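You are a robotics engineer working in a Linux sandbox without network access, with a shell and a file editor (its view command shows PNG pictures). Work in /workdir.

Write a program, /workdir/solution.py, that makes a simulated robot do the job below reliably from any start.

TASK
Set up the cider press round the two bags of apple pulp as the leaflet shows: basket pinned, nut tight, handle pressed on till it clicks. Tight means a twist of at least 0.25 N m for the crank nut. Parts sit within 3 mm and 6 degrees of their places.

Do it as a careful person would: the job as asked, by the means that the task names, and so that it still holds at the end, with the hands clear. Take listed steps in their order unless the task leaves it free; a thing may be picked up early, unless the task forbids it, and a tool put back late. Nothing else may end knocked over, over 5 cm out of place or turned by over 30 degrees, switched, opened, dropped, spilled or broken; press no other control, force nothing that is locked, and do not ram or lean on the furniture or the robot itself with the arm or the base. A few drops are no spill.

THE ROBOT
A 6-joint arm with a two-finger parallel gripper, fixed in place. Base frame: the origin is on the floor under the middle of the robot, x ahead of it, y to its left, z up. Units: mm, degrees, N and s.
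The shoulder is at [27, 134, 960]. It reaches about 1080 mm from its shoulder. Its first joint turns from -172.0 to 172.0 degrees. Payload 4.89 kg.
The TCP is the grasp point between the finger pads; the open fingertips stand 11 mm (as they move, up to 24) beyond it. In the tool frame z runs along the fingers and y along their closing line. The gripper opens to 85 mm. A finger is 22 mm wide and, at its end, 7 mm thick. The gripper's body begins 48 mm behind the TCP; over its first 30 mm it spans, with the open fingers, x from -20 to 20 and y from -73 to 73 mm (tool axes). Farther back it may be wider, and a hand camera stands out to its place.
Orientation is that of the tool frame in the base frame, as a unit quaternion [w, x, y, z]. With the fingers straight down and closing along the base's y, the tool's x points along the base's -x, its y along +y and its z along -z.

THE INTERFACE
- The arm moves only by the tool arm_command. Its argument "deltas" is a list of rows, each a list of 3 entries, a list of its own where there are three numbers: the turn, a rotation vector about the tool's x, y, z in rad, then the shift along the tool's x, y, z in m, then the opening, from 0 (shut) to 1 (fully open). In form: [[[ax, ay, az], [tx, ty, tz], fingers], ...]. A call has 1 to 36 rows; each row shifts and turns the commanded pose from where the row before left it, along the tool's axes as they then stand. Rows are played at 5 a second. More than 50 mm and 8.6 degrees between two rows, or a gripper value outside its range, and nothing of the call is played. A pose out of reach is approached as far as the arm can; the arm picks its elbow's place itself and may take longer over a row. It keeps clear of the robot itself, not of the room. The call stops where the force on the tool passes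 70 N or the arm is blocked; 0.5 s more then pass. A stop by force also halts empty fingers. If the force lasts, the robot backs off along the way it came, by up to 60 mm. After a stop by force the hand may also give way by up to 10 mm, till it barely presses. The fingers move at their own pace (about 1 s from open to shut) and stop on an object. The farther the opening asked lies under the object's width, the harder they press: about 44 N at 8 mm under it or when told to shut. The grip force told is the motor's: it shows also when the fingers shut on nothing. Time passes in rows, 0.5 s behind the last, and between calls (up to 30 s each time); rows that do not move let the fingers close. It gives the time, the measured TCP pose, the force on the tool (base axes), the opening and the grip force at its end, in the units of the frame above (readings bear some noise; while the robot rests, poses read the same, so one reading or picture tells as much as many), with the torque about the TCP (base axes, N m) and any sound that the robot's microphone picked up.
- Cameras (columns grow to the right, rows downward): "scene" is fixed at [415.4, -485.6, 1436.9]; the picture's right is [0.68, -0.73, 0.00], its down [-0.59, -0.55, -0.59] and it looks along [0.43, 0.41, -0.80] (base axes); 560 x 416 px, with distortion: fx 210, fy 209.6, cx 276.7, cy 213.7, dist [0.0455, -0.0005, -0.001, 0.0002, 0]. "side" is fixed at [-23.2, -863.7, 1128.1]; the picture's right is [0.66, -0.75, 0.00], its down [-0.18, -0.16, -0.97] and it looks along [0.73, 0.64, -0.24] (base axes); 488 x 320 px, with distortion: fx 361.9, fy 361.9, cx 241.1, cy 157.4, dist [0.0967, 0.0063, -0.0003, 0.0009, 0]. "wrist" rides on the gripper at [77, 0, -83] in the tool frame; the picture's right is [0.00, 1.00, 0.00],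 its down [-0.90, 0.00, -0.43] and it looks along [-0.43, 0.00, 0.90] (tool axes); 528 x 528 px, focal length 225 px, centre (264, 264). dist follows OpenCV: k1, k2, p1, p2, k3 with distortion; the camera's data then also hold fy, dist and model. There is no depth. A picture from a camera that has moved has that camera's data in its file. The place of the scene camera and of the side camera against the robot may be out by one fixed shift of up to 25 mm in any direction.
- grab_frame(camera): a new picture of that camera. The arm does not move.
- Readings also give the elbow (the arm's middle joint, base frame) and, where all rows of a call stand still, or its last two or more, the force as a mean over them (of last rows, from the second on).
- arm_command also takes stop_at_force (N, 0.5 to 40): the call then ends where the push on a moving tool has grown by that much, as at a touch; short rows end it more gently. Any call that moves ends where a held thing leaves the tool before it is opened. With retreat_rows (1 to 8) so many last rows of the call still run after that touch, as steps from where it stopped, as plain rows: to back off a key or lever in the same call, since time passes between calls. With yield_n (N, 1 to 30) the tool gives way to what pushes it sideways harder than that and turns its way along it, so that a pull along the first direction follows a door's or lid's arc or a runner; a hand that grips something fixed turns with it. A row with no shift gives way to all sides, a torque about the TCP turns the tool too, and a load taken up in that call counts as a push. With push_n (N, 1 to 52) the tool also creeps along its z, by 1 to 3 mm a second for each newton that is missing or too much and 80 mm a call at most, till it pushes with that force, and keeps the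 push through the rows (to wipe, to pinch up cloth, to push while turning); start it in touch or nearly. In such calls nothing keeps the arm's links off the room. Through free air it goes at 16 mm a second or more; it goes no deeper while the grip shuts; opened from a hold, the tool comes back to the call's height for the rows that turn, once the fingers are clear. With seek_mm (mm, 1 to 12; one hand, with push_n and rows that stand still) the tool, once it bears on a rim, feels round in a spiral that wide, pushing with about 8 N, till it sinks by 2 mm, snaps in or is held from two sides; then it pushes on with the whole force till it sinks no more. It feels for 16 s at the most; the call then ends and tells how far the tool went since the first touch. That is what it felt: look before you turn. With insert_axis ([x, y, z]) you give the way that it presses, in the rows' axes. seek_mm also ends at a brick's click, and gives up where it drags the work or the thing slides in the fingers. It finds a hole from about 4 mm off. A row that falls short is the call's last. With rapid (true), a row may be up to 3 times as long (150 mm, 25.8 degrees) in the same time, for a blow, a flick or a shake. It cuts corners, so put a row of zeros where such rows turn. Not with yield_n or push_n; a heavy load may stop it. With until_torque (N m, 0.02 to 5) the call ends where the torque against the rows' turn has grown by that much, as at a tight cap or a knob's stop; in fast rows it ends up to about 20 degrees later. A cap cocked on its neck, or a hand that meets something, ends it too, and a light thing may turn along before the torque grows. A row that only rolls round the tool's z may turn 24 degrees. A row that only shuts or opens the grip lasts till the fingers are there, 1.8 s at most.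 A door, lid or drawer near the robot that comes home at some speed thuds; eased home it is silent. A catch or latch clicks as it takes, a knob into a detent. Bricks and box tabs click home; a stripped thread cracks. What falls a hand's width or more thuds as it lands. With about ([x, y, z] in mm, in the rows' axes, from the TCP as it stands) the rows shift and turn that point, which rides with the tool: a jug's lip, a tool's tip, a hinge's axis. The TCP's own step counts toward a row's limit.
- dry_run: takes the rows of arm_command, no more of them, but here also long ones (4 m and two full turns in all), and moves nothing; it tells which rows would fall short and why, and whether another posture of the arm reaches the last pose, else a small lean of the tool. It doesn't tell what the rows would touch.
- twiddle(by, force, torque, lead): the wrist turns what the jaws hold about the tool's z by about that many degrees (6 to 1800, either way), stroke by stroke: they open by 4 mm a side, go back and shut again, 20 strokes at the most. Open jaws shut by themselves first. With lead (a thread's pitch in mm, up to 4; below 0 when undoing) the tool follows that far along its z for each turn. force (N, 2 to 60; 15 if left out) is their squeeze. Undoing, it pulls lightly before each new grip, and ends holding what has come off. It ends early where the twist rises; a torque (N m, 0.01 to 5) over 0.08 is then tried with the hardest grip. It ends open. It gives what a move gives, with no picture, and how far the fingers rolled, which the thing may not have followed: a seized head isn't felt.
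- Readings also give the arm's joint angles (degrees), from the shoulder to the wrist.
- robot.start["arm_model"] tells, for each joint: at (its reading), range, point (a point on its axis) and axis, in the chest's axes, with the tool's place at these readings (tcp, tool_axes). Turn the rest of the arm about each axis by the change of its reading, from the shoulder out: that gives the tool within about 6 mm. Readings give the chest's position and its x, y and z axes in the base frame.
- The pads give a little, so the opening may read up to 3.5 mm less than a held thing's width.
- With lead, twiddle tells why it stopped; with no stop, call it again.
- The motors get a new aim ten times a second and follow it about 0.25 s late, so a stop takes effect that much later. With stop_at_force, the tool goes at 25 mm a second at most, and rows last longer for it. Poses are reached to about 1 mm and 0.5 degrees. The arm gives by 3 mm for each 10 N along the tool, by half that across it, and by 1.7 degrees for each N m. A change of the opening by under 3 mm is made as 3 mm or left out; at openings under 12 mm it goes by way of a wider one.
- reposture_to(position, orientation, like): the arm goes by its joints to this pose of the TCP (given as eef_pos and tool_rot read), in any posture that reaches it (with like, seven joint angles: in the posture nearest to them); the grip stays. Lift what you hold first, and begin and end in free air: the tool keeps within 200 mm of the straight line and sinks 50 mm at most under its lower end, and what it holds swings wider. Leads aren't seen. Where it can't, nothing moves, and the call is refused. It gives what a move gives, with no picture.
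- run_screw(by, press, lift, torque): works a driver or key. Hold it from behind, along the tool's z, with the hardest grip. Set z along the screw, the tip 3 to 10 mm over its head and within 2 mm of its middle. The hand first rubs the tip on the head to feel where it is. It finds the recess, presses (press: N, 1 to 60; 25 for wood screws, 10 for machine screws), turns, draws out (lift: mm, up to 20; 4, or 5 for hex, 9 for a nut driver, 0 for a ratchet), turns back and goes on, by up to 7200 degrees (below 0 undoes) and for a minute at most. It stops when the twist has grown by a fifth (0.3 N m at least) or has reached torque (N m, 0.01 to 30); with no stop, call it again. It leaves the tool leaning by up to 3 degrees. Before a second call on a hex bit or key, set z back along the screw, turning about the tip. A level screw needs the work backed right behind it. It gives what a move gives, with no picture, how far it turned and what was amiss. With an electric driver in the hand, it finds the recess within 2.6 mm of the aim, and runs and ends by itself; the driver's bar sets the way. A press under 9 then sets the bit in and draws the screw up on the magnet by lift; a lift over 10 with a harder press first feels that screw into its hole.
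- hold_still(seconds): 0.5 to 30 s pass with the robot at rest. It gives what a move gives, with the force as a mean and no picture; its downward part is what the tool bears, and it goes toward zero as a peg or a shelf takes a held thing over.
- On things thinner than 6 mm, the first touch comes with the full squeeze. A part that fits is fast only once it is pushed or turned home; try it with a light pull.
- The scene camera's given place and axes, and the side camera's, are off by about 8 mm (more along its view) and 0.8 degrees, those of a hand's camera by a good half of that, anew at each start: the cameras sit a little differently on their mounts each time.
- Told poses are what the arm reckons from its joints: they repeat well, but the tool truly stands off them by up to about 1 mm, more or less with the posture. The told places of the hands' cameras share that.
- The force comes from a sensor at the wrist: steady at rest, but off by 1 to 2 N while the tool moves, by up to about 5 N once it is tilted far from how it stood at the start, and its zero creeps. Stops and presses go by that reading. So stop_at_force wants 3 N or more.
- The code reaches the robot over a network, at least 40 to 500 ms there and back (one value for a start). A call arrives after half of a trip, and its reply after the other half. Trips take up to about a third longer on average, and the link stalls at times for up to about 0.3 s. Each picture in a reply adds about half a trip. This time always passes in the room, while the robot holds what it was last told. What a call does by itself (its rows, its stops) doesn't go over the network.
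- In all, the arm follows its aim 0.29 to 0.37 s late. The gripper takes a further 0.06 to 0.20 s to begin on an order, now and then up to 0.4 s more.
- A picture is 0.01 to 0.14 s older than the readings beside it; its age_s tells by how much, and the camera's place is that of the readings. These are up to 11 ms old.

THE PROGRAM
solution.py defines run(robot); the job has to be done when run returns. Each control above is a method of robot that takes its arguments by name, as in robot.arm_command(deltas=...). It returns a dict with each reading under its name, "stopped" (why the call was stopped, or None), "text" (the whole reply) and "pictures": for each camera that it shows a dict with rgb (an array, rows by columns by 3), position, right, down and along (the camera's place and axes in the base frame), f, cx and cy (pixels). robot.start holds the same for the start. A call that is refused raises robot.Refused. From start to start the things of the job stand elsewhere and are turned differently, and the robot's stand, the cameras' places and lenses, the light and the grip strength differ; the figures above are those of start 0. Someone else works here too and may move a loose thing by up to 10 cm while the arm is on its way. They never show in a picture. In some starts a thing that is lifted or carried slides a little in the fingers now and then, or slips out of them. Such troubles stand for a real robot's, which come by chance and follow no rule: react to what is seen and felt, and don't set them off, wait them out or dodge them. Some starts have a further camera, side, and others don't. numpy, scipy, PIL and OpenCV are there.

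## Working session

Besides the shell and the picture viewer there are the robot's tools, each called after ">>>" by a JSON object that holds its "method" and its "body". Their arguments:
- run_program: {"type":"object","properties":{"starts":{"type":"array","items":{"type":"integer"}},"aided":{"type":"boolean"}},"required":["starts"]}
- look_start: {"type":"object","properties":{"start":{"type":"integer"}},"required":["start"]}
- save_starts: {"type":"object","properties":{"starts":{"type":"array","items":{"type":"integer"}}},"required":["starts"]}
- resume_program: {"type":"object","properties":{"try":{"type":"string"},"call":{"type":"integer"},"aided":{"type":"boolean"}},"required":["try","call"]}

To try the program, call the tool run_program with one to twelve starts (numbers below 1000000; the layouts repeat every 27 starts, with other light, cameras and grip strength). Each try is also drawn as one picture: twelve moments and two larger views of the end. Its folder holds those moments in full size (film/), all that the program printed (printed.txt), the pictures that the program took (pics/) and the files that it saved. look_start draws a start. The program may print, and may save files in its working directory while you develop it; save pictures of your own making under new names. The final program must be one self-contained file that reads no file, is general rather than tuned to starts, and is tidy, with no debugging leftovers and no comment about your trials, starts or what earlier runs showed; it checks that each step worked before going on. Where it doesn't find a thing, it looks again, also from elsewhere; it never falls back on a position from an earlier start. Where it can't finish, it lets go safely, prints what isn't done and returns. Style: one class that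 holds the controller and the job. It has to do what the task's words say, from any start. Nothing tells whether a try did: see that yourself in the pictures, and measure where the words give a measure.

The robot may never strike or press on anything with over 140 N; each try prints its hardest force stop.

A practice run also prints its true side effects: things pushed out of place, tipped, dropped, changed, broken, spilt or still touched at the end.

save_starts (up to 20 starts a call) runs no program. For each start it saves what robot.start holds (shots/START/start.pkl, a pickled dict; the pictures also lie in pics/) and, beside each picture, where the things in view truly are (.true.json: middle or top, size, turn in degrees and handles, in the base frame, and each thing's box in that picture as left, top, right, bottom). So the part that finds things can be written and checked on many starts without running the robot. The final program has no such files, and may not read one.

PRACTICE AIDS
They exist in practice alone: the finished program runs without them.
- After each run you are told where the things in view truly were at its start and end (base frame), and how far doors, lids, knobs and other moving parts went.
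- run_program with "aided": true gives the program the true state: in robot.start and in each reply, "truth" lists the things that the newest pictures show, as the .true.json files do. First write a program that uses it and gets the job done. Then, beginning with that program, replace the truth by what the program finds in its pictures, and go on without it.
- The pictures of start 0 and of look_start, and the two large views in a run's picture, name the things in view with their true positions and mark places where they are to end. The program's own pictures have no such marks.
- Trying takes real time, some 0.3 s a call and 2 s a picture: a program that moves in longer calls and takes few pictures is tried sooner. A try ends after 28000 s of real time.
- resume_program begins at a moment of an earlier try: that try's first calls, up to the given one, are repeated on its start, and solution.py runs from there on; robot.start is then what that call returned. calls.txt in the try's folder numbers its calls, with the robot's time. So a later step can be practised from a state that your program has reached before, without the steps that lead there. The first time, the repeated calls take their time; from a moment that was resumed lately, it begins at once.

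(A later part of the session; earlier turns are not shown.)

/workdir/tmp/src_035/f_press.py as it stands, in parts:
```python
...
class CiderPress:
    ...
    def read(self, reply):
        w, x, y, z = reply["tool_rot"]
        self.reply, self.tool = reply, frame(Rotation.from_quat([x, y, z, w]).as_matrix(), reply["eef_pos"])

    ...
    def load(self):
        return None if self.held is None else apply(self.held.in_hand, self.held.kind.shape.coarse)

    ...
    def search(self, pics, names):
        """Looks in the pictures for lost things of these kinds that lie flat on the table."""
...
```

```bash
cd /workdir && cat > tmp/t10.py <<'P'
import re,glob,numpy as np
np.set_printoptions(precision=1,suppress=True,linewidth=170)
T={}
rows=[]
for line in open('dev/ends.txt'):
    s,pan,*r=[np.array(p.split(),float) for p in line.split('|')]
    th=np.radians(pan[3]); R=np.array([[np.cos(th),-np.sin(th)],[np.sin(th),np.cos(th)]]); o=pan[:2]+R@(0,12.8)
    q=[R.T@(p[:2]-o) for p in r]
    pins=sorted(q[5:7],key=lambda v:v[0]); blocks=sorted(q[9:11],key=lambda v:v[0]); bags=sorted(q[1:3],key=lambda v:v[1]); bo=sorted(q[7:9],key=lambda v:v[1])
    a=lambda p,w:(p[3]-pan[3]-w+180)%360-180
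    row=np.r_[q[3]-(0,30.8),a(r[3],0),q[4]+(0,30.8),a(r[4],180),pins[0]+(82.2,0),pins[1]-(82.2,0),blocks[0]+(28,0),blocks[1]-(28,0),bags[0]+(0,29.2),bags[1]-(0,29.2),bo[0]+(0,30),bo[1]-(0,30),q[11]]
    rows.append(row); T.setdefault(int(s[0]),row)
rows=np.array(rows)
names='kx ky ka rx ry ra pLx pLy pRx pRy bLx bLy bRx bRy gFx gFy gBx gBy oFx oFy oBx oBy plx ply'.split()
for n,m,s,x in zip(names,rows.mean(0),rows.std(0),np.abs(rows).max(0)): print(n,'%.2f %.2f %.1f'%(m,s,x),end=' | ')
print()
for f in sorted(glob.glob('runs/02[45]*/log.txt')):
    s=int(re.search(r'start(\d+)',f).group(1)); txt=open(f).read()
    if s in T:
        print(s,'true',T[s][:6],end=' ')
        for key in ('misfit','audited'):
            for h in ('black','red'):
                m=re.findall(key+' '+h+r' basket half .*?\[(.*?)\] (\S+)',txt)
                if m: print(key[0]+h[0],np.array(m[-1][0].split(),float)[:2]*(1 if h=='black' else -1),m[-1][1][:3],end=' ')
        print()
P
python3 tmp/t10.py
```

```text
kx -0.21 0.68 2.0 | ky -0.04 0.53 1.2 | ka 0.18 0.50 1.0 | rx -0.03 0.64 1.8 | ry -0.12 0.49 1.1 | ra 0.05 0.43 1.0 | pLx -0.05 0.74 2.5 | pLy -0.16 0.65 1.8 | pRx -0.18 0.78 2.2 | pRy 0.04 0.94 2.2 | bLx 0.02 0.45 1.4 | bLy -0.33 0.71 1.8 | bRx -0.02 0.50 1.1 | bRy -0.46 0.86 2.2 | gFx 0.02 0.66 1.7 | gFy -0.40 0.82 2.7 | gBx 0.07 0.75 2.1 | gBy -0.47 0.52 1.7 | oFx -0.00 0.43 1.3 | oFy -0.33 0.64 1.9 | oBx -0.05 0.60 2.1 | oBy -0.20 0.64 1.8 | plx -0.15 0.46 1.2 | ply -0.03 0.63 1.5 | 
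107 true [-1.   0.4  0.  -0.   0.   0. ] mb [-0.3  0.4] 0.1 mr [-0.3  0.1] 0.0 ab [-0.7  0.3] 0.3 ar [-0.   0.2] 0.1 
108 true [-1.   0.4  0.  -0.   0.   0. ] mb [-0.8  0. ] 0.3 mr [0.2 0.5] 0.2 ab [-1.  -0.2] 0.1 ar [-0.2 -0.1] 0.1 
109 true [-0.6  0.3  0.  -0.3 -0.4  0. ] mb [-0.   0.4] 0.2 mr [ 0.  -0.2] 0.0 ab [-0.2 -0.3] 0.1 ar [ 0.1 -0.6] 0.1 
110 true [-0.7 -0.5  0.  -0.  -0.4  0. ] mb [-0.4 -0.4] 0.4 mr [ 0.2 -0.3] 0.1 ab [-0.5 -0.6] 0.2 ar [-0.1 -0.6] 0.0 
111 true [-0.6  0.6  0.  -1.1 -0.2  0. ] mb [-0.   0.4] 0.1 mr [-0.   0.4] 0.3 ab [-1.1  0.7] 0.2 ar [-0.7  0.3] 0.1 
112 true [-0.  -0.5 -1.  -0.4  0.3 -1. ] mb [ 0.3 -0.4] 0.2 mr [-0.7  0.3] 0.2 ab [ 0.7 -0.2] 0.7 ar [-0.3 -0.2] 0.7 
113 true [-0.4  0.4  0.  -0.3  0.2  0. ] mb [0.6 0.2] 0.3 mr [-0.  -0.3] 0.1 ab [ 0.1 -0.4] 0.1 ar [-0.2 -0.1] 0.6 
114 true [ 0.   0.2  0.  -0.  -0.4  0. ] mb [-0.1  0. ] 0.2 mr [0.3 0.2] 0.1 ab [-0.5  0.4] 0.4 ar [-0.1  0.3] 0.5 
115 true [-0.9 -0.4  0.  -0.9  0.2  0. ] mb [0.4 0.6] 0.2 mr [0.1 0.4] 0.1 ab [-1.   0.1] 0.2 ar [-1.3  0.7] 0.3 
116 true [-1.   0.4  1.  -0.   0.   1. ] mb [-0.3 -0.5] 0.1 mr [0.4 0. ] 0.0 ab [-0.9 -0.4] 0.3 ar [-0.1 -0.1] 0.2 
117 true [0.  0.4 0.  1.  0.  0. ] mb [0.2 0.3] 0.3 mr [ 0.5 -0.4] 0.1 ab [ 0.4 -0. ] 0.4 ar [ 0.7 -0.2] 0.4 
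118 true [-0.7  0.9  0.  -0.7  0.3  0. ] mb [-0.4  0.4] 0.4 mr [-0.4 -0.3] 0.4 ab [-0.9  0.5] 0.4 ar [-0.8 -0. ] 0.2 
119 true [-0.1 -0.4  0.  -0.5 -0.4 -1. ] mb [-0.7  0.1] 0.2 mr [-0.2 -0.3] 0.1 ab [-1.1 -0. ] 0.1 ar [-0.5 -0.1] 0.3 
120 true [-0.2  0.4  0.  -0.3  1.  -1. ] mb [-0.1  0.2] 0.4 mr [-0.2  0.6] 0.4 ab [-0.3  0.3] 0.3 ar [0.  0.5] 0.2 
```

>>> {"method": "run_program", "body": {"starts": [178,181,197,203,210,222,234,247]}}

```text
start 178: the program ran to its end; ended at 158 s after 60 calls; force stops 0; side effects: none; picture: runs/039_start178/film.png
truly, at the start (base frame, mm): press pan middle [737.0, -100.0, 820.0], turned -90.0 degrees; drain grid middle [872.0, -326.0, 746.0], turned 114.0 degrees; apple pulp bag middle [614.0, 117.0, 761.0], turned -85.0 degrees; apple pulp bag middle [603.0, -498.0, 761.0], turned -156.0 degrees; black basket half middle [896.0, 109.0, 770.0], turned -89.0 degrees; red basket half middle [758.0, 330.0, 770.0], turned -61.0 degrees; basket pin middle [761.0, 18.0, 743.0], turned -86.0 degrees; basket pin middle [555.0, 15.0, 743.0], turned -22.0 degrees; pressing board middle [574.0, -344.0, 750.0], turned -3.0 degrees; pressing board middle [733.0, -280.0, 750.0], turned 85.0 degrees; press block middle [718.0, -415.0, 747.0], turned -100.0 degrees; press block middle [703.0, -524.0, 747.0], turned 9.0 degrees; thrust plate middle [561.0, 332.0, 745.0], turned -95.0 degrees; crank nut middle [869.0, -492.0, 750.0], turned 155.0 degrees; crank handle middle [701.0, 114.0, 746.0], turned -80.0 degrees
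truly, at the end (base frame, mm): press pan middle [737.0, -100.0, 820.0], turned -90.0 degrees; drain grid middle [872.0, -326.0, 746.0], turned 114.0 degrees; apple pulp bag middle [614.0, 117.0, 761.0], turned -85.0 degrees; apple pulp bag middle [603.0, -498.0, 761.0], turned -156.0 degrees; black basket half middle [896.0, 109.0, 770.0], turned -89.0 degrees; red basket half middle [758.0, 330.0, 770.0], turned -61.0 degrees; basket pin middle [799.0, -23.0, 743.0], turned -100.0 degrees; basket pin middle [555.0, 15.0, 743.0], turned -22.0 degrees; pressing board middle [574.0, -344.0, 750.0], turned -3.0 degrees; pressing board middle [733.0, -280.0, 750.0], turned 85.0 degrees; press block middle [718.0, -415.0, 747.0], turned -100.0 degrees; press block middle [703.0, -524.0, 747.0], turned 9.0 degrees; thrust plate middle [561.0, 332.0, 745.0], turned -95.0 degrees; crank nut middle [869.0, -492.0, 750.0], turned 155.0 degrees; crank handle middle [701.0, 114.0, 746.0], turned -80.0 degrees
Looking again for: pin.
Stopped: the pin can't be taken where it lies.
Not in place: drain grid, back bag, front bag, black basket half, red basket half, left pin, right pin, back board, front board, left block, right block, thrust plate, crank nut, crank handle.

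start 181: the program ran to its end; ended at 1126 s after 610 calls; force stops 0; side effects: none; picture: runs/039_start181/film.png
truly, at the start (base frame, mm): press pan middle [907.0, -206.0, 820.0], turned -94.0 degrees; drain grid middle [1007.0, -408.0, 746.0], turned -93.0 degrees; apple pulp bag middle [958.0, 218.0, 761.0], turned 94.0 degrees; apple pulp bag middle [701.0, -607.0, 761.0], turned -72.0 degrees; black basket half middle [901.0, 35.0, 770.0], turned -68.0 degrees; red basket half middle [751.0, 5.0, 770.0], turned -97.0 degrees; basket pin middle [750.0, -171.0, 743.0], turned 104.0 degrees; basket pin middle [642.0, 1.0, 743.0], turned 23.0 degrees; pressing board middle [723.0, -283.0, 750.0], turned -61.0 degrees; pressing board middle [884.0, -394.0, 750.0], turned 95.0 degrees; press block middle [903.0, -655.0, 747.0], turned 86.0 degrees; press block middle [814.0, -511.0, 747.0], turned 75.0 degrees; thrust plate middle [737.0, 285.0, 745.0], turned -65.0 degrees; crank nut middle [896.0, -542.0, 750.0], turned -89.0 degrees; crank handle middle [739.0, -433.0, 746.0], turned -138.0 degrees
truly, at the end (base frame, mm): press pan middle [907.0, -206.0, 820.0], turned -94.0 degrees; drain grid middle [919.0, -206.0, 782.0], turned -112.0 degrees; apple pulp bag middle [889.0, -204.0, 805.0], turned 87.0 degrees; apple pulp bag middle [947.0, -207.0, 805.0], turned -92.0 degrees; black basket half middle [950.0, -208.0, 806.0], turned -93.0 degrees; red basket half middle [889.0, -205.0, 806.0], turned 87.0 degrees; basket pin middle [915.0, -288.0, 823.0], turned 145.0 degrees; basket pin middle [925.0, -124.0, 823.0], turned 11.0 degrees; pressing board middle [949.0, -208.0, 846.0], turned -94.0 degrees; pressing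 board middle [889.0, -204.0, 846.0], turned 86.0 degrees; press block middle [917.0, -234.0, 857.0], turned 86.0 degrees; press block middle [921.0, -178.0, 857.0], turned 86.0 degrees; thrust plate middle [920.0, -207.0, 879.0], turned -95.0 degrees; crank nut middle [921.0, -200.0, 904.0], turned 83.0 degrees; crank handle middle [926.0, -160.0, 927.0], turned 155.0 degrees
Looking again for: grid.
The black half has slid in the fingers and is put back.
The black half has slid in the fingers and is put back.
The black half has slid in the fingers and is put back.
The black half has slid in the fingers and is put back.
The black half has slid in the fingers and is put back.
The black half has slid in the fingers and is put back.
The black half has slid in the fingers and is put back.
The black half has slid in the fingers and is put back.
The crank nut is tightened to 0.43 N m.
The press is set up: basket pinned, nut tight, handle clicked on.

start 197: the program ran to its end; ended at 992 s after 445 calls; force stops 0; side effects: none; picture: runs/039_start197/film.png
truly, at the start (base frame, mm): press pan middle [784.0, -202.0, 820.0], turned -90.0 degrees; drain grid middle [783.0, -397.0, 746.0], turned -111.0 degrees; apple pulp bag middle [775.0, 23.0, 761.0], turned -87.0 degrees; apple pulp bag middle [627.0, -561.0, 761.0], turned 60.0 degrees; black basket half middle [893.0, 7.0, 770.0], turned -88.0 degrees; red basket half middle [622.0, 30.0, 770.0], turned 134.0 degrees; basket pin middle [606.0, 240.0, 743.0], turned 79.0 degrees; basket pin middle [815.0, 131.0, 743.0], turned -175.0 degrees; pressing board middle [579.0, -152.0, 750.0], turned 51.0 degrees; pressing board middle [896.0, -545.0, 750.0], turned 26.0 degrees; press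 block middle [970.0, -265.0, 747.0], turned -28.0 degrees; press block middle [768.0, -573.0, 747.0], turned -76.0 degrees; thrust plate middle [890.0, 163.0, 745.0], turned -176.0 degrees; crank nut middle [613.0, -310.0, 750.0], turned 77.0 degrees; crank handle middle [655.0, -429.0, 746.0], turned -101.0 degrees
truly, at the end (base frame, mm): press pan middle [784.0, -202.0, 820.0], turned -90.0 degrees; drain grid middle [798.0, -202.0, 782.0], turned -82.0 degrees; apple pulp bag middle [827.0, -202.0, 805.0], turned -90.0 degrees; apple pulp bag middle [768.0, -202.0, 805.0], turned 91.0 degrees; black basket half middle [829.0, -201.0, 806.0], turned -89.0 degrees; red basket half middle [767.0, -202.0, 806.0], turned 90.0 degrees; basket pin middle [797.0, -120.0, 823.0], turned 10.0 degrees; basket pin middle [799.0, -284.0, 823.0], turned 161.0 degrees; pressing board middle [828.0, -201.0, 846.0], turned -90.0 degrees; pressing board middle [767.0, -202.0, 846.0], turned 90.0 degrees; press block middle [797.0, -174.0, 857.0], turned -89.0 degrees; press block middle [796.0, -230.0, 857.0], turned -89.0 degrees; thrust plate middle [798.0, -202.0, 879.0], turned 156.0 degrees; crank nut middle [792.0, -206.0, 904.0], turned -139.0 degrees; crank handle middle [762.0, -232.0, 927.0], turned -91.0 degrees
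The crank nut is tightened to 0.47 N m.
The press is set up: basket pinned, nut tight, handle clicked on.

start 203: the program ran to its end; ended at 934 s after 510 calls; force stops 0; side effects: none; picture: runs/039_start203/film.png
truly, at the start (base frame, mm): press pan middle [775.0, -239.0, 820.0], turned 76.0 degrees; drain grid middle [827.0, -501.0, 746.0], turned 80.0 degrees; apple pulp bag middle [656.0, -28.0, 761.0], turned -69.0 degrees; apple pulp bag middle [590.0, -671.0, 761.0], turned -10.0 degrees; black basket half middle [940.0, 76.0, 770.0], turned -104.0 degrees; red basket half middle [561.0, -227.0, 770.0], turned -75.0 degrees; basket pin middle [780.0, 10.0, 743.0], turned -67.0 degrees; basket pin middle [582.0, 216.0, 743.0], turned 165.0 degrees; pressing board middle [590.0, -472.0, 750.0], turned -84.0 degrees; pressing board middle [700.0, -535.0, 750.0], turned 107.0 degrees; press block middle [527.0, -481.0, 747.0], turned 3.0 degrees; press block middle [853.0, -647.0, 747.0], turned 92.0 degrees; thrust plate middle [662.0, 235.0, 745.0], turned -170.0 degrees; crank nut middle [724.0, -687.0, 750.0], turned 101.0 degrees; crank handle middle [805.0, -66.0, 746.0], turned 0.0 degrees
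truly, at the end (base frame, mm): press pan middle [775.0, -239.0, 820.0], turned 76.0 degrees; drain grid middle [762.0, -236.0, 782.0], turned 98.0 degrees; apple pulp bag middle [735.0, -229.0, 805.0], turned 76.0 degrees; apple pulp bag middle [791.0, -244.0, 805.0], turned -104.0 degrees; black basket half middle [733.0, -228.0, 806.0], turned 76.0 degrees; red basket half middle [793.0, -243.0, 806.0], turned -104.0 degrees; basket pin middle [743.0, -316.0, 823.0], turned 170.0 degrees; basket pin middle [783.0, -156.0, 823.0], turned 158.0 degrees; pressing board middle [791.0, -243.0, 846.0], turned -104.0 degrees; pressing board middle [734.0, -229.0, 846.0], turned 76.0 degrees; press block middle [756.0, -264.0, 857.0], turned 76.0 degrees; press block middle [769.0, -209.0, 857.0], turned 76.0 degrees; thrust plate middle [762.0, -236.0, 879.0], turned 148.0 degrees; crank nut middle [757.0, -240.0, 904.0], turned -146.0 degrees; crank handle middle [724.0, -263.0, 927.0], turned -105.0 degrees
The pin has slipped out of the fingers.
Looking again for: pin.
The pin has slipped out of the fingers.
Looking again for: pin.
The plate has slipped out of the fingers.
Looking again for: plate.
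The crank nut is tightened to 0.46 N m.
The press is set up: basket pinned, nut tight, handle clicked on.

start 210: the program ran to its end; ended at 869 s after 447 calls; force stops 0; side effects: none; picture: runs/039_start210/film.png
truly, at the start (base frame, mm): press pan middle [583.0, 521.0, 820.0], turned -44.0 degrees; drain grid middle [791.0, 461.0, 746.0], turned -44.0 degrees; apple pulp bag middle [555.0, 742.0, 761.0], turned -50.0 degrees; apple pulp bag middle [780.0, 143.0, 761.0], turned -49.0 degrees; black basket half middle [391.0, 870.0, 770.0], turned 170.0 degrees; red basket half middle [423.0, 639.0, 770.0], turned 48.0 degrees; basket pin middle [307.0, 536.0, 743.0], turned -167.0 degrees; basket pin middle [176.0, 710.0, 743.0], turned -23.0 degrees; pressing board middle [643.0, 286.0, 750.0], turned 128.0 degrees; pressing board middle [733.0, 370.0, 750.0], turned 137.0 degrees; press block middle [868.0, 193.0, 747.0], turned -13.0 degrees; press block middle [803.0, 259.0, 747.0], turned -178.0 degrees; thrust plate middle [216.0, 785.0, 745.0], turned 132.0 degrees; crank nut middle [904.0, 397.0, 750.0], turned 25.0 degrees; crank handle middle [467.0, 375.0, 746.0], turned -26.0 degrees
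truly, at the end (base frame, mm): press pan middle [583.0, 521.0, 820.0], turned -44.0 degrees; drain grid middle [592.0, 530.0, 782.0], turned 2.0 degrees; apple pulp bag middle [572.0, 508.0, 805.0], turned 136.0 degrees; apple pulp bag middle [612.0, 551.0, 805.0], turned -44.0 degrees; black basket half middle [613.0, 553.0, 806.0], turned -44.0 degrees; red basket half middle [571.0, 508.0, 806.0], turned 136.0 degrees; basket pin middle [533.0, 587.0, 823.0], turned 65.0 degrees; basket pin middle [652.0, 473.0, 823.0], turned -125.0 degrees; pressing board middle [572.0, 508.0, 846.0], turned 136.0 degrees; pressing board middle [612.0, 551.0, 846.0], turned -44.0 degrees; press block middle [571.0, 549.0, 857.0], turned -43.0 degrees; press block middle [612.0, 511.0, 857.0], turned 137.0 degrees; thrust plate middle [592.0, 530.0, 879.0], turned 102.0 degrees; crank nut middle [591.0, 537.0, 904.0], turned 98.0 degrees; crank handle middle [586.0, 577.0, 927.0], turned -41.0 degrees
The crank nut is tightened to 0.47 N m.
The press is set up: basket pinned, nut tight, handle clicked on.

start 222: the program ran to its end; ended at 983 s after 476 calls; force stops 0; side effects: none; picture: runs/039_start222/film.png
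truly, at the start (base frame, mm): press pan middle [451.0, -592.0, 820.0], turned -135.0 degrees; drain grid middle [415.0, -814.0, 746.0], turned -137.0 degrees; apple pulp bag middle [524.0, -441.0, 761.0], turned -62.0 degrees; apple pulp bag middle [168.0, -791.0, 761.0], turned 23.0 degrees; black basket half middle [695.0, -502.0, 770.0], turned -147.0 degrees; red basket half middle [413.0, -358.0, 770.0], turned 33.0 degrees; basket pin middle [580.0, -323.0, 743.0], turned 92.0 degrees; basket pin middle [543.0, -163.0, 743.0], turned -96.0 degrees; pressing board middle [201.0, -607.0, 750.0], turned -165.0 degrees; pressing board middle [331.0, -715.0, 750.0], turned 32.0 degrees; press block middle [70.0, -735.0, 747.0], turned -74.0 degrees; press block middle [215.0, -907.0, 747.0], turned -114.0 degrees; thrust plate middle [743.0, -313.0, 745.0], turned -143.0 degrees; crank nut middle [296.0, -840.0, 750.0], turned 131.0 degrees; crank handle middle [281.0, -427.0, 746.0], turned -109.0 degrees
truly, at the end (base frame, mm): press pan middle [451.0, -592.0, 820.0], turned -135.0 degrees; drain grid middle [460.0, -601.0, 782.0], turned -77.0 degrees; apple pulp bag middle [480.0, -621.0, 805.0], turned -134.0 degrees; apple pulp bag middle [438.0, -579.0, 805.0], turned 46.0 degrees; black basket half middle [482.0, -622.0, 806.0], turned -135.0 degrees; red basket half middle [438.0, -579.0, 806.0], turned 46.0 degrees; basket pin middle [403.0, -659.0, 823.0], turned -87.0 degrees; basket pin middle [518.0, -541.0, 823.0], turned -67.0 degrees; pressing board middle [481.0, -621.0, 846.0], turned -135.0 degrees; pressing board middle [439.0, -579.0, 846.0], turned 45.0 degrees; press block middle [480.0, -581.0, 857.0], turned 45.0 degrees; press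 block middle [439.0, -620.0, 857.0], turned -135.0 degrees; thrust plate middle [460.0, -601.0, 879.0], turned -173.0 degrees; crank nut middle [454.0, -604.0, 904.0], turned -153.0 degrees; crank handle middle [418.0, -622.0, 927.0], turned -126.0 degrees
Looking again for: pin.
The board has slipped out of the fingers.
Looking again for: board.
The crank nut is tightened to 0.46 N m.
The handle has slipped out of the fingers.
Looking again for: handle.
The press is set up: basket pinned, nut tight, handle clicked on.

start 234: the program ran to its end; ended at 814 s after 443 calls; force stops 0; side effects: none; picture: runs/039_start234/film.png
truly, at the start (base frame, mm): press pan middle [580.0, 498.0, 820.0], turned -48.0 degrees; drain grid middle [785.0, 450.0, 746.0], turned -45.0 degrees; apple pulp bag middle [463.0, 667.0, 761.0], turned -27.0 degrees; apple pulp bag middle [810.0, 303.0, 761.0], turned 67.0 degrees; black basket half middle [535.0, 790.0, 770.0], turned 150.0 degrees; red basket half middle [325.0, 572.0, 770.0], turned 52.0 degrees; basket pin middle [285.0, 645.0, 743.0], turned 158.0 degrees; basket pin middle [123.0, 723.0, 743.0], turned 17.0 degrees; pressing board middle [637.0, 278.0, 750.0], turned -36.0 degrees; pressing board middle [685.0, 357.0, 750.0], turned 135.0 degrees; press block middle [756.0, 194.0, 747.0], turned 30.0 degrees; press block middle [923.0, 187.0, 747.0], turned 45.0 degrees; thrust plate middle [377.0, 876.0, 745.0], turned 24.0 degrees; crank nut middle [928.0, 472.0, 750.0], turned 138.0 degrees; crank handle middle [397.0, 381.0, 746.0], turned -5.0 degrees
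truly, at the end (base frame, mm): press pan middle [580.0, 498.0, 820.0], turned -48.0 degrees; drain grid middle [590.0, 507.0, 782.0], turned 12.0 degrees; apple pulp bag middle [567.0, 487.0, 805.0], turned 132.0 degrees; apple pulp bag middle [611.0, 526.0, 805.0], turned -48.0 degrees; black basket half middle [613.0, 528.0, 806.0], turned -48.0 degrees; red basket half middle [566.0, 487.0, 806.0], turned 132.0 degrees; basket pin middle [644.0, 446.0, 823.0], turned -160.0 degrees; basket pin middle [535.0, 569.0, 823.0], turned 36.0 degrees; pressing board middle [612.0, 527.0, 846.0], turned -48.0 degrees; pressing board middle [566.0, 487.0, 846.0], turned 132.0 degrees; press block middle [608.0, 487.0, 857.0], turned 132.0 degrees; press block middle [570.0, 528.0, 857.0], turned 132.0 degrees; thrust plate middle [589.0, 508.0, 879.0], turned -18.0 degrees; crank nut middle [586.0, 513.0, 904.0], turned 121.0 degrees; crank handle middle [565.0, 547.0, 927.0], turned -34.0 degrees
The crank nut is tightened to 0.56 N m.
The press is set up: basket pinned, nut tight, handle clicked on.

start 247: the program ran to its end; ended at 906 s after 487 calls; force stops 0; side effects: none; picture: runs/039_start247/film.png
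truly, at the start (base frame, mm): press pan middle [513.0, 582.0, 820.0], turned -46.0 degrees; drain grid middle [693.0, 517.0, 746.0], turned -48.0 degrees; apple pulp bag middle [375.0, 704.0, 761.0], turned -44.0 degrees; apple pulp bag middle [806.0, 260.0, 761.0], turned -28.0 degrees; black basket half middle [430.0, 796.0, 770.0], turned -41.0 degrees; red basket half middle [288.0, 648.0, 770.0], turned 133.0 degrees; basket pin middle [301.0, 843.0, 743.0], turned 154.0 degrees; basket pin middle [256.0, 794.0, 743.0], turned -32.0 degrees; pressing board middle [658.0, 248.0, 750.0], turned -35.0 degrees; pressing board middle [617.0, 408.0, 750.0], turned 126.0 degrees; press block middle [413.0, 441.0, 747.0], turned -83.0 degrees; press block middle [541.0, 351.0, 747.0], turned -147.0 degrees; thrust plate middle [156.0, 854.0, 745.0], turned -35.0 degrees; crank nut middle [891.0, 547.0, 750.0], turned 77.0 degrees; crank handle middle [640.0, 675.0, 746.0], turned -139.0 degrees
truly, at the end (base frame, mm): press pan middle [513.0, 582.0, 820.0], turned -46.0 degrees; drain grid middle [523.0, 591.0, 782.0], turned -18.0 degrees; apple pulp bag middle [501.0, 572.0, 805.0], turned 136.0 degrees; apple pulp bag middle [542.0, 611.0, 805.0], turned -46.0 degrees; black basket half middle [545.0, 612.0, 806.0], turned -46.0 degrees; red basket half middle [500.0, 570.0, 806.0], turned 134.0 degrees; basket pin middle [579.0, 532.0, 823.0], turned -141.0 degrees; basket pin middle [466.0, 650.0, 823.0], turned 59.0 degrees; pressing board middle [543.0, 611.0, 846.0], turned -46.0 degrees; pressing board middle [500.0, 570.0, 846.0], turned 134.0 degrees; press block middle [502.0, 610.0, 857.0], turned -46.0 degrees; press block middle [542.0, 570.0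, 857.0], turned -46.0 degrees; thrust plate middle [522.0, 590.0, 879.0], turned -69.0 degrees; crank nut middle [528.0, 587.0, 904.0], turned -40.0 degrees; crank handle middle [559.0, 561.0, 927.0], turned -149.0 degrees
Looking again for: nut.
The crank nut is tightened to 0.44 N m.
The press is set up: basket pinned, nut tight, handle clicked on.
```

```bash
cd /workdir && cat > tmp/in039.txt <<'E'
181|907 -206 820 -94|919 -206 782 -112|889 -204 805 87|947 -207 805 -92|950 -208 806 -93|889 -205 806 87|915 -288 823 145|925 -124 823 11|949 -208 846 -94|889 -204 846 86|917 -234 857 86|921 -178 857 86|920 -207 879 -95|921 -200 904 83|926 -160 927 155
197|784 -202 820 -90|798 -202 782 -82|827 -202 805 -90|768 -202 805 91|829 -201 806 -89|767 -202 806 90|797 -120 823 10|799 -284 823 161|828 -201 846 -90|767 -202 846 90|797 -174 857 -89|796 -230 857 -89|798 -202 879 156|792 -206 904 -139|762 -232 927 -91
203|775 -239 820 76|762 -236 782 98|735 -229 805 76|791 -244 805 -104|733 -228 806 76|793 -243 806 -104|743 -316 823 170|783 -156 823 158|791 -243 846 -104|734 -229 846 76|756 -264 857 76|769 -209 857 76|762 -236 879 148|757 -240 904 -146|724 -263 927 -105
210|583 521 820 -44|592 530 782 2|572 508 805 136|612 551 805 -44|613 553 806 -44|571 508 806 136|533 587 823 65|652 473 823 -125|572 508 846 136|612 551 846 -44|571 549 857 -43|612 511 857 137|592 530 879 102|591 537 904 98|586 577 927 -41
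222|451 -592 820 -135|460 -601 782 -77|480 -621 805 -134|438 -579 805 46|482 -622 806 -135|438 -579 806 46|403 -659 823 -87|518 -541 823 -67|481 -621 846 -135|439 -579 846 45|480 -581 857 45|439 -620 857 -135|460 -601 879 -173|454 -604 904 -153|418 -622 927 -126
234|580 498 820 -48|590 507 782 12|567 487 805 132|611 526 805 -48|613 528 806 -48|566 487 806 132|644 446 823 -160|535 569 823 36|612 527 846 -48|566 487 846 132|608 487 857 132|570 528 857 132|589 508 879 -18|586 513 904 121|565 547 927 -34
247|513 582 820 -46|523 591 782 -18|501 572 805 136|542 611 805 -46|545 612 806 -46|500 570 806 134|579 532 823 -141|466 650 823 59|543 611 846 -46|500 570 846 134|502 610 857 -46|542 570 857 -46|522 590 879 -69|528 587 904 -40|559 561 927 -149
E
python3 dev/judge.py < tmp/in039.txt; grep -q '^181|' dev/ends.txt || cat tmp/in039.txt >> dev/ends.txt; ls runs/039_start178/pics | grep wrist.png | tr '\n' ' '; sed -n 1,62p src/b_kit.py | grep -n -i "pan\|PAN" ; cat dev/sheet.py | head -20
```

```text
181 worst bag 2.7, bag 1.8, pin 1.3 | angle 2 OK
197 worst pin 2.2, handle 2.1, black 1.7 | angle 1 OK
203 worst handle 1.2, bag 1.0, block 0.9 | angle 0 OK
210 worst bag 1.3, board 1.1, handle 1.1 | angle 1 OK
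222 worst bag 2.0, pin 1.9, block 1.5 | angle 1 OK
234 worst plate 1.5, pin 1.4, board 1.3 | angle 0 OK
247 worst bag 1.4, block 1.3, bag 1.2 | angle 2 OK
000_wrist.png 002_wrist.png 005_wrist.png 008_wrist.png 010_wrist.png 013_wrist.png 015_wrist.png 018_wrist.png 020_wrist.png 023_wrist.png 025_wrist.png 028_wrist.png 030_wrist.png 033_wrist.png 035_wrist.png 038_wrist.png 040_wrist.png 043_wrist.png 046_wrist.png 051_wrist.png 055_wrist.png 057_wrist.png 060_wrist.png 063_wrist.png 065_wrist.png 068_wrist.png 070_wrist.png 072_wrist.png 077_wrist.png 5:# The pan's spout points along -y. Heights are measured from the table top.
7:PAN_FLOOR, SPINDLE_TOP = 36.0, 171.0
17:    """The models of the pan, the leaflet and the parts."""
27:    pan = [tube(89.4, 93.4, 33, 48.2, 56, (-81, 261)), tube(0, 91.5, 33.5, PAN_FLOOR, 56)]
29:    spindle = lathe([(0, PAN_FLOOR), (6.8, PAN_FLOOR), (6.8, SPINDLE_TOP - 2), (5.3, SPINDLE_TOP),
33:        pan.append(box(s * 60.7, s * 72, -1, 1, PAN_FLOOR, 44))
34:    lug = [(71.7, PAN_FLOOR), (77.4, PAN_FLOOR), (77.4, 44.5), (73.9, 44.5), (71.7, 41.5)]
35:    pan += [prism(lug, -4.8, 4.8, turn("z", a) @ turn("x", 90)) for a in (55, 125, 235, 305)]
53:        "pan": make_shape(3.5, blue=pan, spout=spout, steel=[spindle]),
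# usage: sheet.py RUN list | sheet.py RUN k k k ...   (k = number of the picture in time order)
import sys, glob, json, os, numpy as np, cv2
d = '/workdir/runs/' + sys.argv[1]
calls = [l.split() for l in open(d + '/calls.txt') if 'grab_frame' in l]
files = sorted(glob.glob(d + '/pics/*_wrist.png'))[1:]
if sys.argv[2] == 'list':
    for k, (c, f) in enumerate(zip(calls, files)):
        if int(sys.argv[3]) <= k <= int(sys.argv[4]):
            j = json.load(open(f[:-3] + 'json')); R = np.array([j['right'], j['down'], j['along']]).T
            C = np.array([[0, -0.9029, -0.4298], [1, 0, 0], [0, -0.4298, 0.9029]]); T = R @ C.T
            print(k, 'call', c[0], c[1], 'tcp', (j['position'] - T @ (76.8, 0, -82.8)).round(), 'z', T[:, 2].round(2))
else:
    S, C = int(os.environ.get('S', 400)), int(os.environ.get('C', 4)); ims = []
    for k in map(int, sys.argv[2:]):
        im = cv2.resize(cv2.imread(files[k]), (S, S), interpolation=cv2.INTER_AREA if S < 528 else cv2.INTER_CUBIC)
        cv2.putText(im, f'{k} {calls[k][1]}s', (4, 16), 0, .55, (0, 0, 255), 2); ims.append(im)
    ims += [ims[0] * 0] * (-len(ims) % C)
    cv2.imwrite('/workdir/tmp/s1.png', np.vstack([np.hstack(ims[i:i + C]) for i in range(0, len(ims), C)]))
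```

View /workdir/runs/039_start178/film.png

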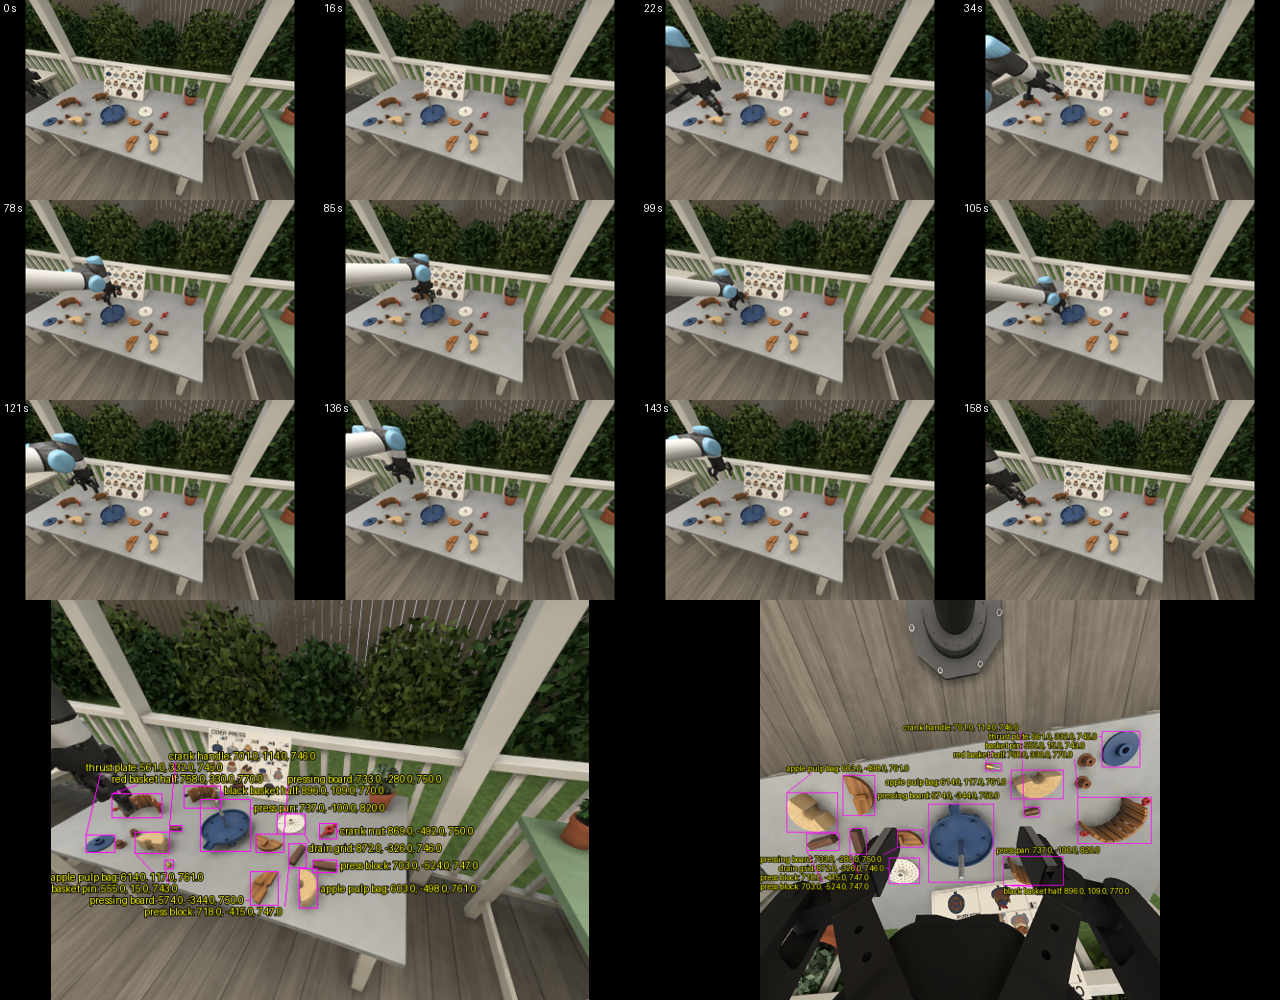

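```bash
cd /workdir
sed -n 24,36p src/b_kit.py; sed -n '/^def pointing/,/^def stance/p;/^def strain/,/^def effort/p;/^def crowding/,/^def route/p' src/e_reach.py | grep -v '^$' | cut -c1-130; grep -n "^def " src/e_reach.py | cut -d: -f2 | tr '\n' ' '
```

```text
        eyes = [tube(3.6, 8.6, eye, eye + 6.2, 20, at=shift(x, 0, 0)) for x in (-EYE_X, EYE_X)]
        return make_shape(3.5, wood=staves, **{colour: hoops + eyes})

    pan = [tube(89.4, 93.4, 33, 48.2, 56, (-81, 261)), tube(0, 91.5, 33.5, PAN_FLOOR, 56)]
    spout = [box(-12, 12, -119.5, -88, 33, 35.9)]
    spindle = lathe([(0, PAN_FLOOR), (6.8, PAN_FLOOR), (6.8, SPINDLE_TOP - 2), (5.3, SPINDLE_TOP),
                     (0, SPINDLE_TOP)], 24)
    for s in (-1, 1):
        spout.append(box(s * 11.9, s * 14.9, -119.5, -92, 33, 45))
        pan.append(box(s * 60.7, s * 72, -1, 1, PAN_FLOOR, 44))
    lug = [(71.7, PAN_FLOOR), (77.4, PAN_FLOOR), (77.4, 44.5), (73.9, 44.5), (71.7, 41.5)]
    pan += [prism(lug, -4.8, 4.8, turn("z", a) @ turn("x", 90)) for a in (55, 125, 235, 305)]

def strain(tool):
    """What a pose costs in lean and in nearness to the arm's limits; infinite where it can't be had."""
    if tool[2, 2] > -0.4:
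        return np.inf
    stretch, roll = wrist(tool[:3, 3], tool[:3, 2])[3], abs(roll_of(tool))
    if not 200 < stretch < STRETCH or roll > ROLL or wrist_room(tool) < 6:
        return np.inf
    return 3 * (1 + tool[2, 2]) + (max(0, stretch - 770) / 35) ** 2 + (roll / 250) ** 2 + max(0, roll - 155) / 10
def stance(tool):
    """A pose as bearing, radius, height, outward and sideways tilt, and the last joint's angle."""
    x, y, _ = tool[:3, 3] - SHOULDER
    bearing = heading((x, y))
    return np.r_[bearing, math.hypot(x, y), tool[2, 3], (turn("z", -bearing) @ tool)[:2, 2], roll_of(tool)]
def posture(bearing, radius, height, out, side, roll):
    """The pose of a stance."""
    swing = turn("z", bearing)
    position = apply(swing, (radius, 0, height)) + SHOULDER * (1, 1, 0)
    z = apply(swing, (out, side, -math.sqrt(1 - out * out - side * side)))
    x = -wrist(position, z)[1]
    return frame(np.array([x, np.cross(z, x), z]).T, position) @ turn("z", roll)
def within_reach(way):
    """A stance, righted till the hand clears the wrist and drawn in toward the robot till the arm reaches it."""
    way = np.array(way, float)
    while wrist_room(posture(*way)) < 0:
        way[4] += 0.01
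    while way[1] > 300 and wrist(*posture(*way)[:3, [3, 2]].T)[3] > STRETCH - 2:
        way[1] -= 3
    return way
@lru_cache(None)
def hand_points(opening):
    """Surface points of the fingers, as far out as they come when they shut, and of the housing."""
    pads = [box(-11, 11, s * opening / 2, s * (opening / 2 + 7),
                fingertip(opening) - 38, fingertip(max(0, opening - 12)) - 0.3)
            for s in (-1, 1)]
    return np.vstack([skin(pads, 2.2), skin(finger_solids(opening)[2:], 6)]), skin(housing_solids(), 9)
BALL = unit([(math.cos(a), math.sin(a), z) for a in np.arange(10) * np.pi / 5 for z in (0, -0.8)] + [(0, 0, -1)])
def arm_points(tool):
    """Points on the underside of the wrist and of the forearm's outer part."""
    centre, axis, normal, _ = wrist(tool[:3, 3], tool[:3, 2])
    fore = centre - 100 * axis - 127 * normal
    corners = np.array([centre + 80 * tool[:3, 2], centre, centre - 100 * axis, fore, fore + 0.4 * (SHOULDER - fore)])
    along = np.linspace(0, 4, 25)
    middles = np.array([np.interp(along, range(5), c) for c in corners.T]).T
    return (middles[:, None] + 52 * BALL).reshape(-1, 3)
def height_map(scene, table, fence=np.array([[0, 0, -1.0]])):
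    """The things' tops on a 1 mm grid, widened by each of the margins, and the lines that bound the known ground."""
    points = np.vstack([apply(pose, shape.fine) for shape, pose in scene])
    corner = points[:, :2].min(0) - 20
    cells = np.round(points[:, :2] - corner).astype(int)
    top, levels = np.full(cells.max(0) + 20, table, np.float32), {}
    np.maximum.at(top, tuple(cells.T), points[:, 2].astype(np.float32))
    for margin in range(1, WIDE + 1):
        top = cv2.dilate(top, cv2.getStructuringElement(cv2.MORPH_CROSS if margin % 2 else cv2.MORPH_RECT, (3, 3)))
        if margin in (TIGHT, NEAR, CLEAR, WIDE):
            levels[margin] = top
    return SimpleNamespace(corner=corner - 0.5, levels=levels, last=np.array(top.shape) - 1, fence=fence, efforts={})
def intrusion(heights, margin, points):
    """How far the points would have to rise to be above everything."""
    i, j = np.clip((points[:, :2] - heights.corner).astype(int), 0, heights.last).T
    return float(np.max(heights.levels[margin][i, j] - points[:, 2]))
def headroom(tool, opening, heights, load=None):
    """How far the tool has to rise for the hand, its load (points in the tool's frame) and the arm to travel freely."""
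    points = np.vstack(hand_points(round(opening)) + (() if load is None else (load,)))
    return 14 + max(intrusion(heights, CLEAR, apply(tool, points)), intrusion(heights, WIDE, arm_points(tool)) - 8)
def effort(tool, opening, heights, load=None):
def crowding(tool, opening, heights):
    """What it costs that the hand and the arm come near things; infinite where they would touch."""
    fingers, housing = (apply(tool, points) for points in hand_points(round(opening)))
    if intrusion(heights, TIGHT, fingers) > -0.3 or intrusion(heights, NEAR, housing) > -4:
        return np.inf
    links = arm_points(tool)
    arm = intrusion(heights, WIDE, links)
    if arm > -3:
        return np.inf
    astray = np.max(links[:150, :2] @ heights.fence[:, :2].T + heights.fence[:, 2])
    return (0.7 * (intrusion(heights, NEAR, fingers) > 0) + 0.3 * (intrusion(heights, WIDE, fingers) > 0)
            + 0.7 * (intrusion(heights, WIDE, housing) > -10) + 0.7 * (arm > -20) + max(0, astray - 100) / 60)
def route(start, goal, opening, heights, load):
def wrist(position, z) def roll_of(tool) def wrist_room(tool) def strain(tool) def stance(tool) def posture(bearing, radius, height, out, side, roll) def within_reach(way) def hand_points(opening) def arm_points(tool) def height_map(scene, table, fence=np.array([[0, 0, -1.0]])) def intrusion(heights, margin, points) def headroom(tool, opening, heights, load=None) def effort(tool, opening, heights, load=None) def crowding(tool, opening, heights) def route(start, goal, opening, heights, load) def grasps(kind, pose, table, makeshift=False, skews=(0,)) def squared(offset) def pad_contact(lean, depth, width) 
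```

```bash
cd /workdir && cat dev/t_plan.py | head -40; cat dev/m_job.py; grep -n "def \|DROPS\|RESUME" dev/wrap.py
```

```text
exec(open('/workdir/dev/lib.py').read())
import json
def world(s):
    if not s.isdigit():
        r=pickle.load(open(f'/workdir/runs/{s}/rec.pkl','rb')); c=CiderPress(SimpleNamespace(start=r['log'][0][2])); c.table=r['table']; c.area=r['area']
        st=r.get('survey') or next((x['things'] for x in r['shots'][16:] if x['things'] and all(p is not None for _,p in x['things'])),r['things'])
        if os.path.exists(f'/workdir/tmp/world_{s}.pkl'):
            w=pickle.load(open(f'/workdir/tmp/world_{s}.pkl','rb')); st=w['things']; c.table,c.area,c.mount,c.middle,c.background=w['table'],w['area'],w['mount'],w['middle'],w['pal']['background']
            for n,k in c.kit.items(): k.shape.palette=w['pal'][n]
        for k,P in st:
            x=c.add(k,P)
            if k=='pan': c.pan=x
        return c
    st=pickle.load(open(f'shots/{s}/start.pkl','rb')); th={}
    for f in glob.glob(f'shots/{s}/pics/*.true.json'):
        j=json.load(open(f)); j=j if isinstance(j,list) else j.get('things',j)
        for t in j: th[(t['name'],tuple(t['centre']))]=t
    c=CiderPress(SimpleNamespace(start=st)); c.table=735.
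    for t in th.values():
        k=NAMES[t['name']]; P=truth_pose(t)
        if k in('pin','handle'): P=shift(*t['centre'][:2],735)@turn('z',t['yaw'])@KIT[k].rests[0]
        else: P[2,3]=735
        x=c.add(k,P)
        if k=='pan': c.pan=x
    b=45*round(heading(c.pan.pose[:2,3])/45)
    c.add('leaflet',shift(*c.pan.pose[:3,3])@turn('z',b)@shift(200,0,0))
    c.area=cv2.convexHull(np.vstack([apply(p,S.vertices)[:,:2] for S,p in c.scene()]).astype(np.float32))
    return c
def lean(T): return round(np.degrees(np.arccos(min(1,-T[2,2])))*(1 if T[2,0]<0 else -1))
def advance(c,step,t):
    t.step=step; step.thing=t; t.pose=c.place_of(step)
    if step.kind=='nut': t.pose=c.pan.pose@shift(0,0,154)
def NOTE(*a): pass
def trace(c,step,things):
    line=''
    for k in range(3):
        pl=[(c.plan(t,step),t) for t in things]
        (cost,g,goal),t=min(pl,key=lambda p:p[0][0])
        if g is None: line+=f' {step.kind}:FAIL'; break
        cc,L=c.best_landing(t,g.in_hand,g.width,goal)
def main(c):
    c.run()
6:    def __init__(s, robot):
9:    def __getattr__(s, name):
10:        def call(**k):
21:    def note(s, *a):
25:    def look(self):
31:    def take(self, thing, grasp):
35:        if ok and self.dice.random() < DROPS: self.drop_in = int(self.dice.integers(6, 45))
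37:    def screw(self, nut):
40:    def play(self, poses, **k):
53:    def advance(self, step):
58:    def palettes(self):
60:    def survey(self):
61:        if not RESUME:
66:        snap, pal = pickle.loads(zlib.decompress(base64.b64decode(RESUME)))
68:    def restore(self, d, pal):
75:    def state(self):
77:def NOTE(*a): REC.note(*a)
78:def run(robot):
```

```bash
cd /workdir && sed -n '/^def pointing/,/^$/p;/^def towards/,/^$/p;/^def fingertip/,/^$/p;/^def raised/,/^$/p' src/[a-e]_*.py | grep -v '^$'; python3 - <<'P'
import glob,json,numpy as np,cv2
# crops round the pan's foot from the flattest views there are
c=[]
for f in glob.glob('/workdir/runs/039_start178/pics/*_wrist.json')+glob.glob('/workdir/runs/039_start178/pics/*_s*.json'):
    j=json.load(open(f)); R=np.array([j['right'],j['down'],j['along']]); v=np.array([760,-85,750])-j['position']; p=R@v
    u=(j['cx']+j['f']*p[0]/p[2],j['cy']+j['f']*p[1]/p[2])
    if p[2]>0 and 60<u[0]<470 and 50<u[1]<400: c.append((np.degrees(np.arcsin(-v[2]/np.linalg.norm(v))),f,u,j['f']/p[2]))
c.sort(); ims=[]
for el,f,u,s in c[:4]+[x for x in c if any(k in x[1] for k in('/060_','/063_','/065_','/068_','/070_','/072_'))][:4]:
    im=cv2.imread(f[:-4]+'png'); r=int(150*s); im=cv2.resize(cv2.getRectSubPix(im,(2*r,2*r),u),(300,300),interpolation=cv2.INTER_CUBIC)
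    cv2.putText(im,'%s %.0f'%(f.split('/')[-1][:9],el),(4,14),0,.5,(0,0,255),1); ims.append(im)
ims+=[ims[0]*0]*(-len(ims)%4)
cv2.imwrite('/workdir/tmp/s2.png',np.vstack([np.hstack(ims[i:i+4]) for i in range(0,len(ims),4)]))
P
```

```text
def raised(pose, height):
    return shift(0, 0, height) @ pose
def towards(degrees):
    return turn("z", degrees)[:3, 0]
def pointing(yaw, lean=0):
    """Fingers down, leant about their closing line to point toward yaw; the camera is behind."""
    return turn("z", yaw) @ turn("y", 180 - lean)
def fingertip(opening):
    """How far the fingertips stand beyond the TCP; the links swing forward as they shut."""
    return np.sqrt(57.15 ** 2 - (opening / 2 - 5.4) ** 2) - 32.4
```

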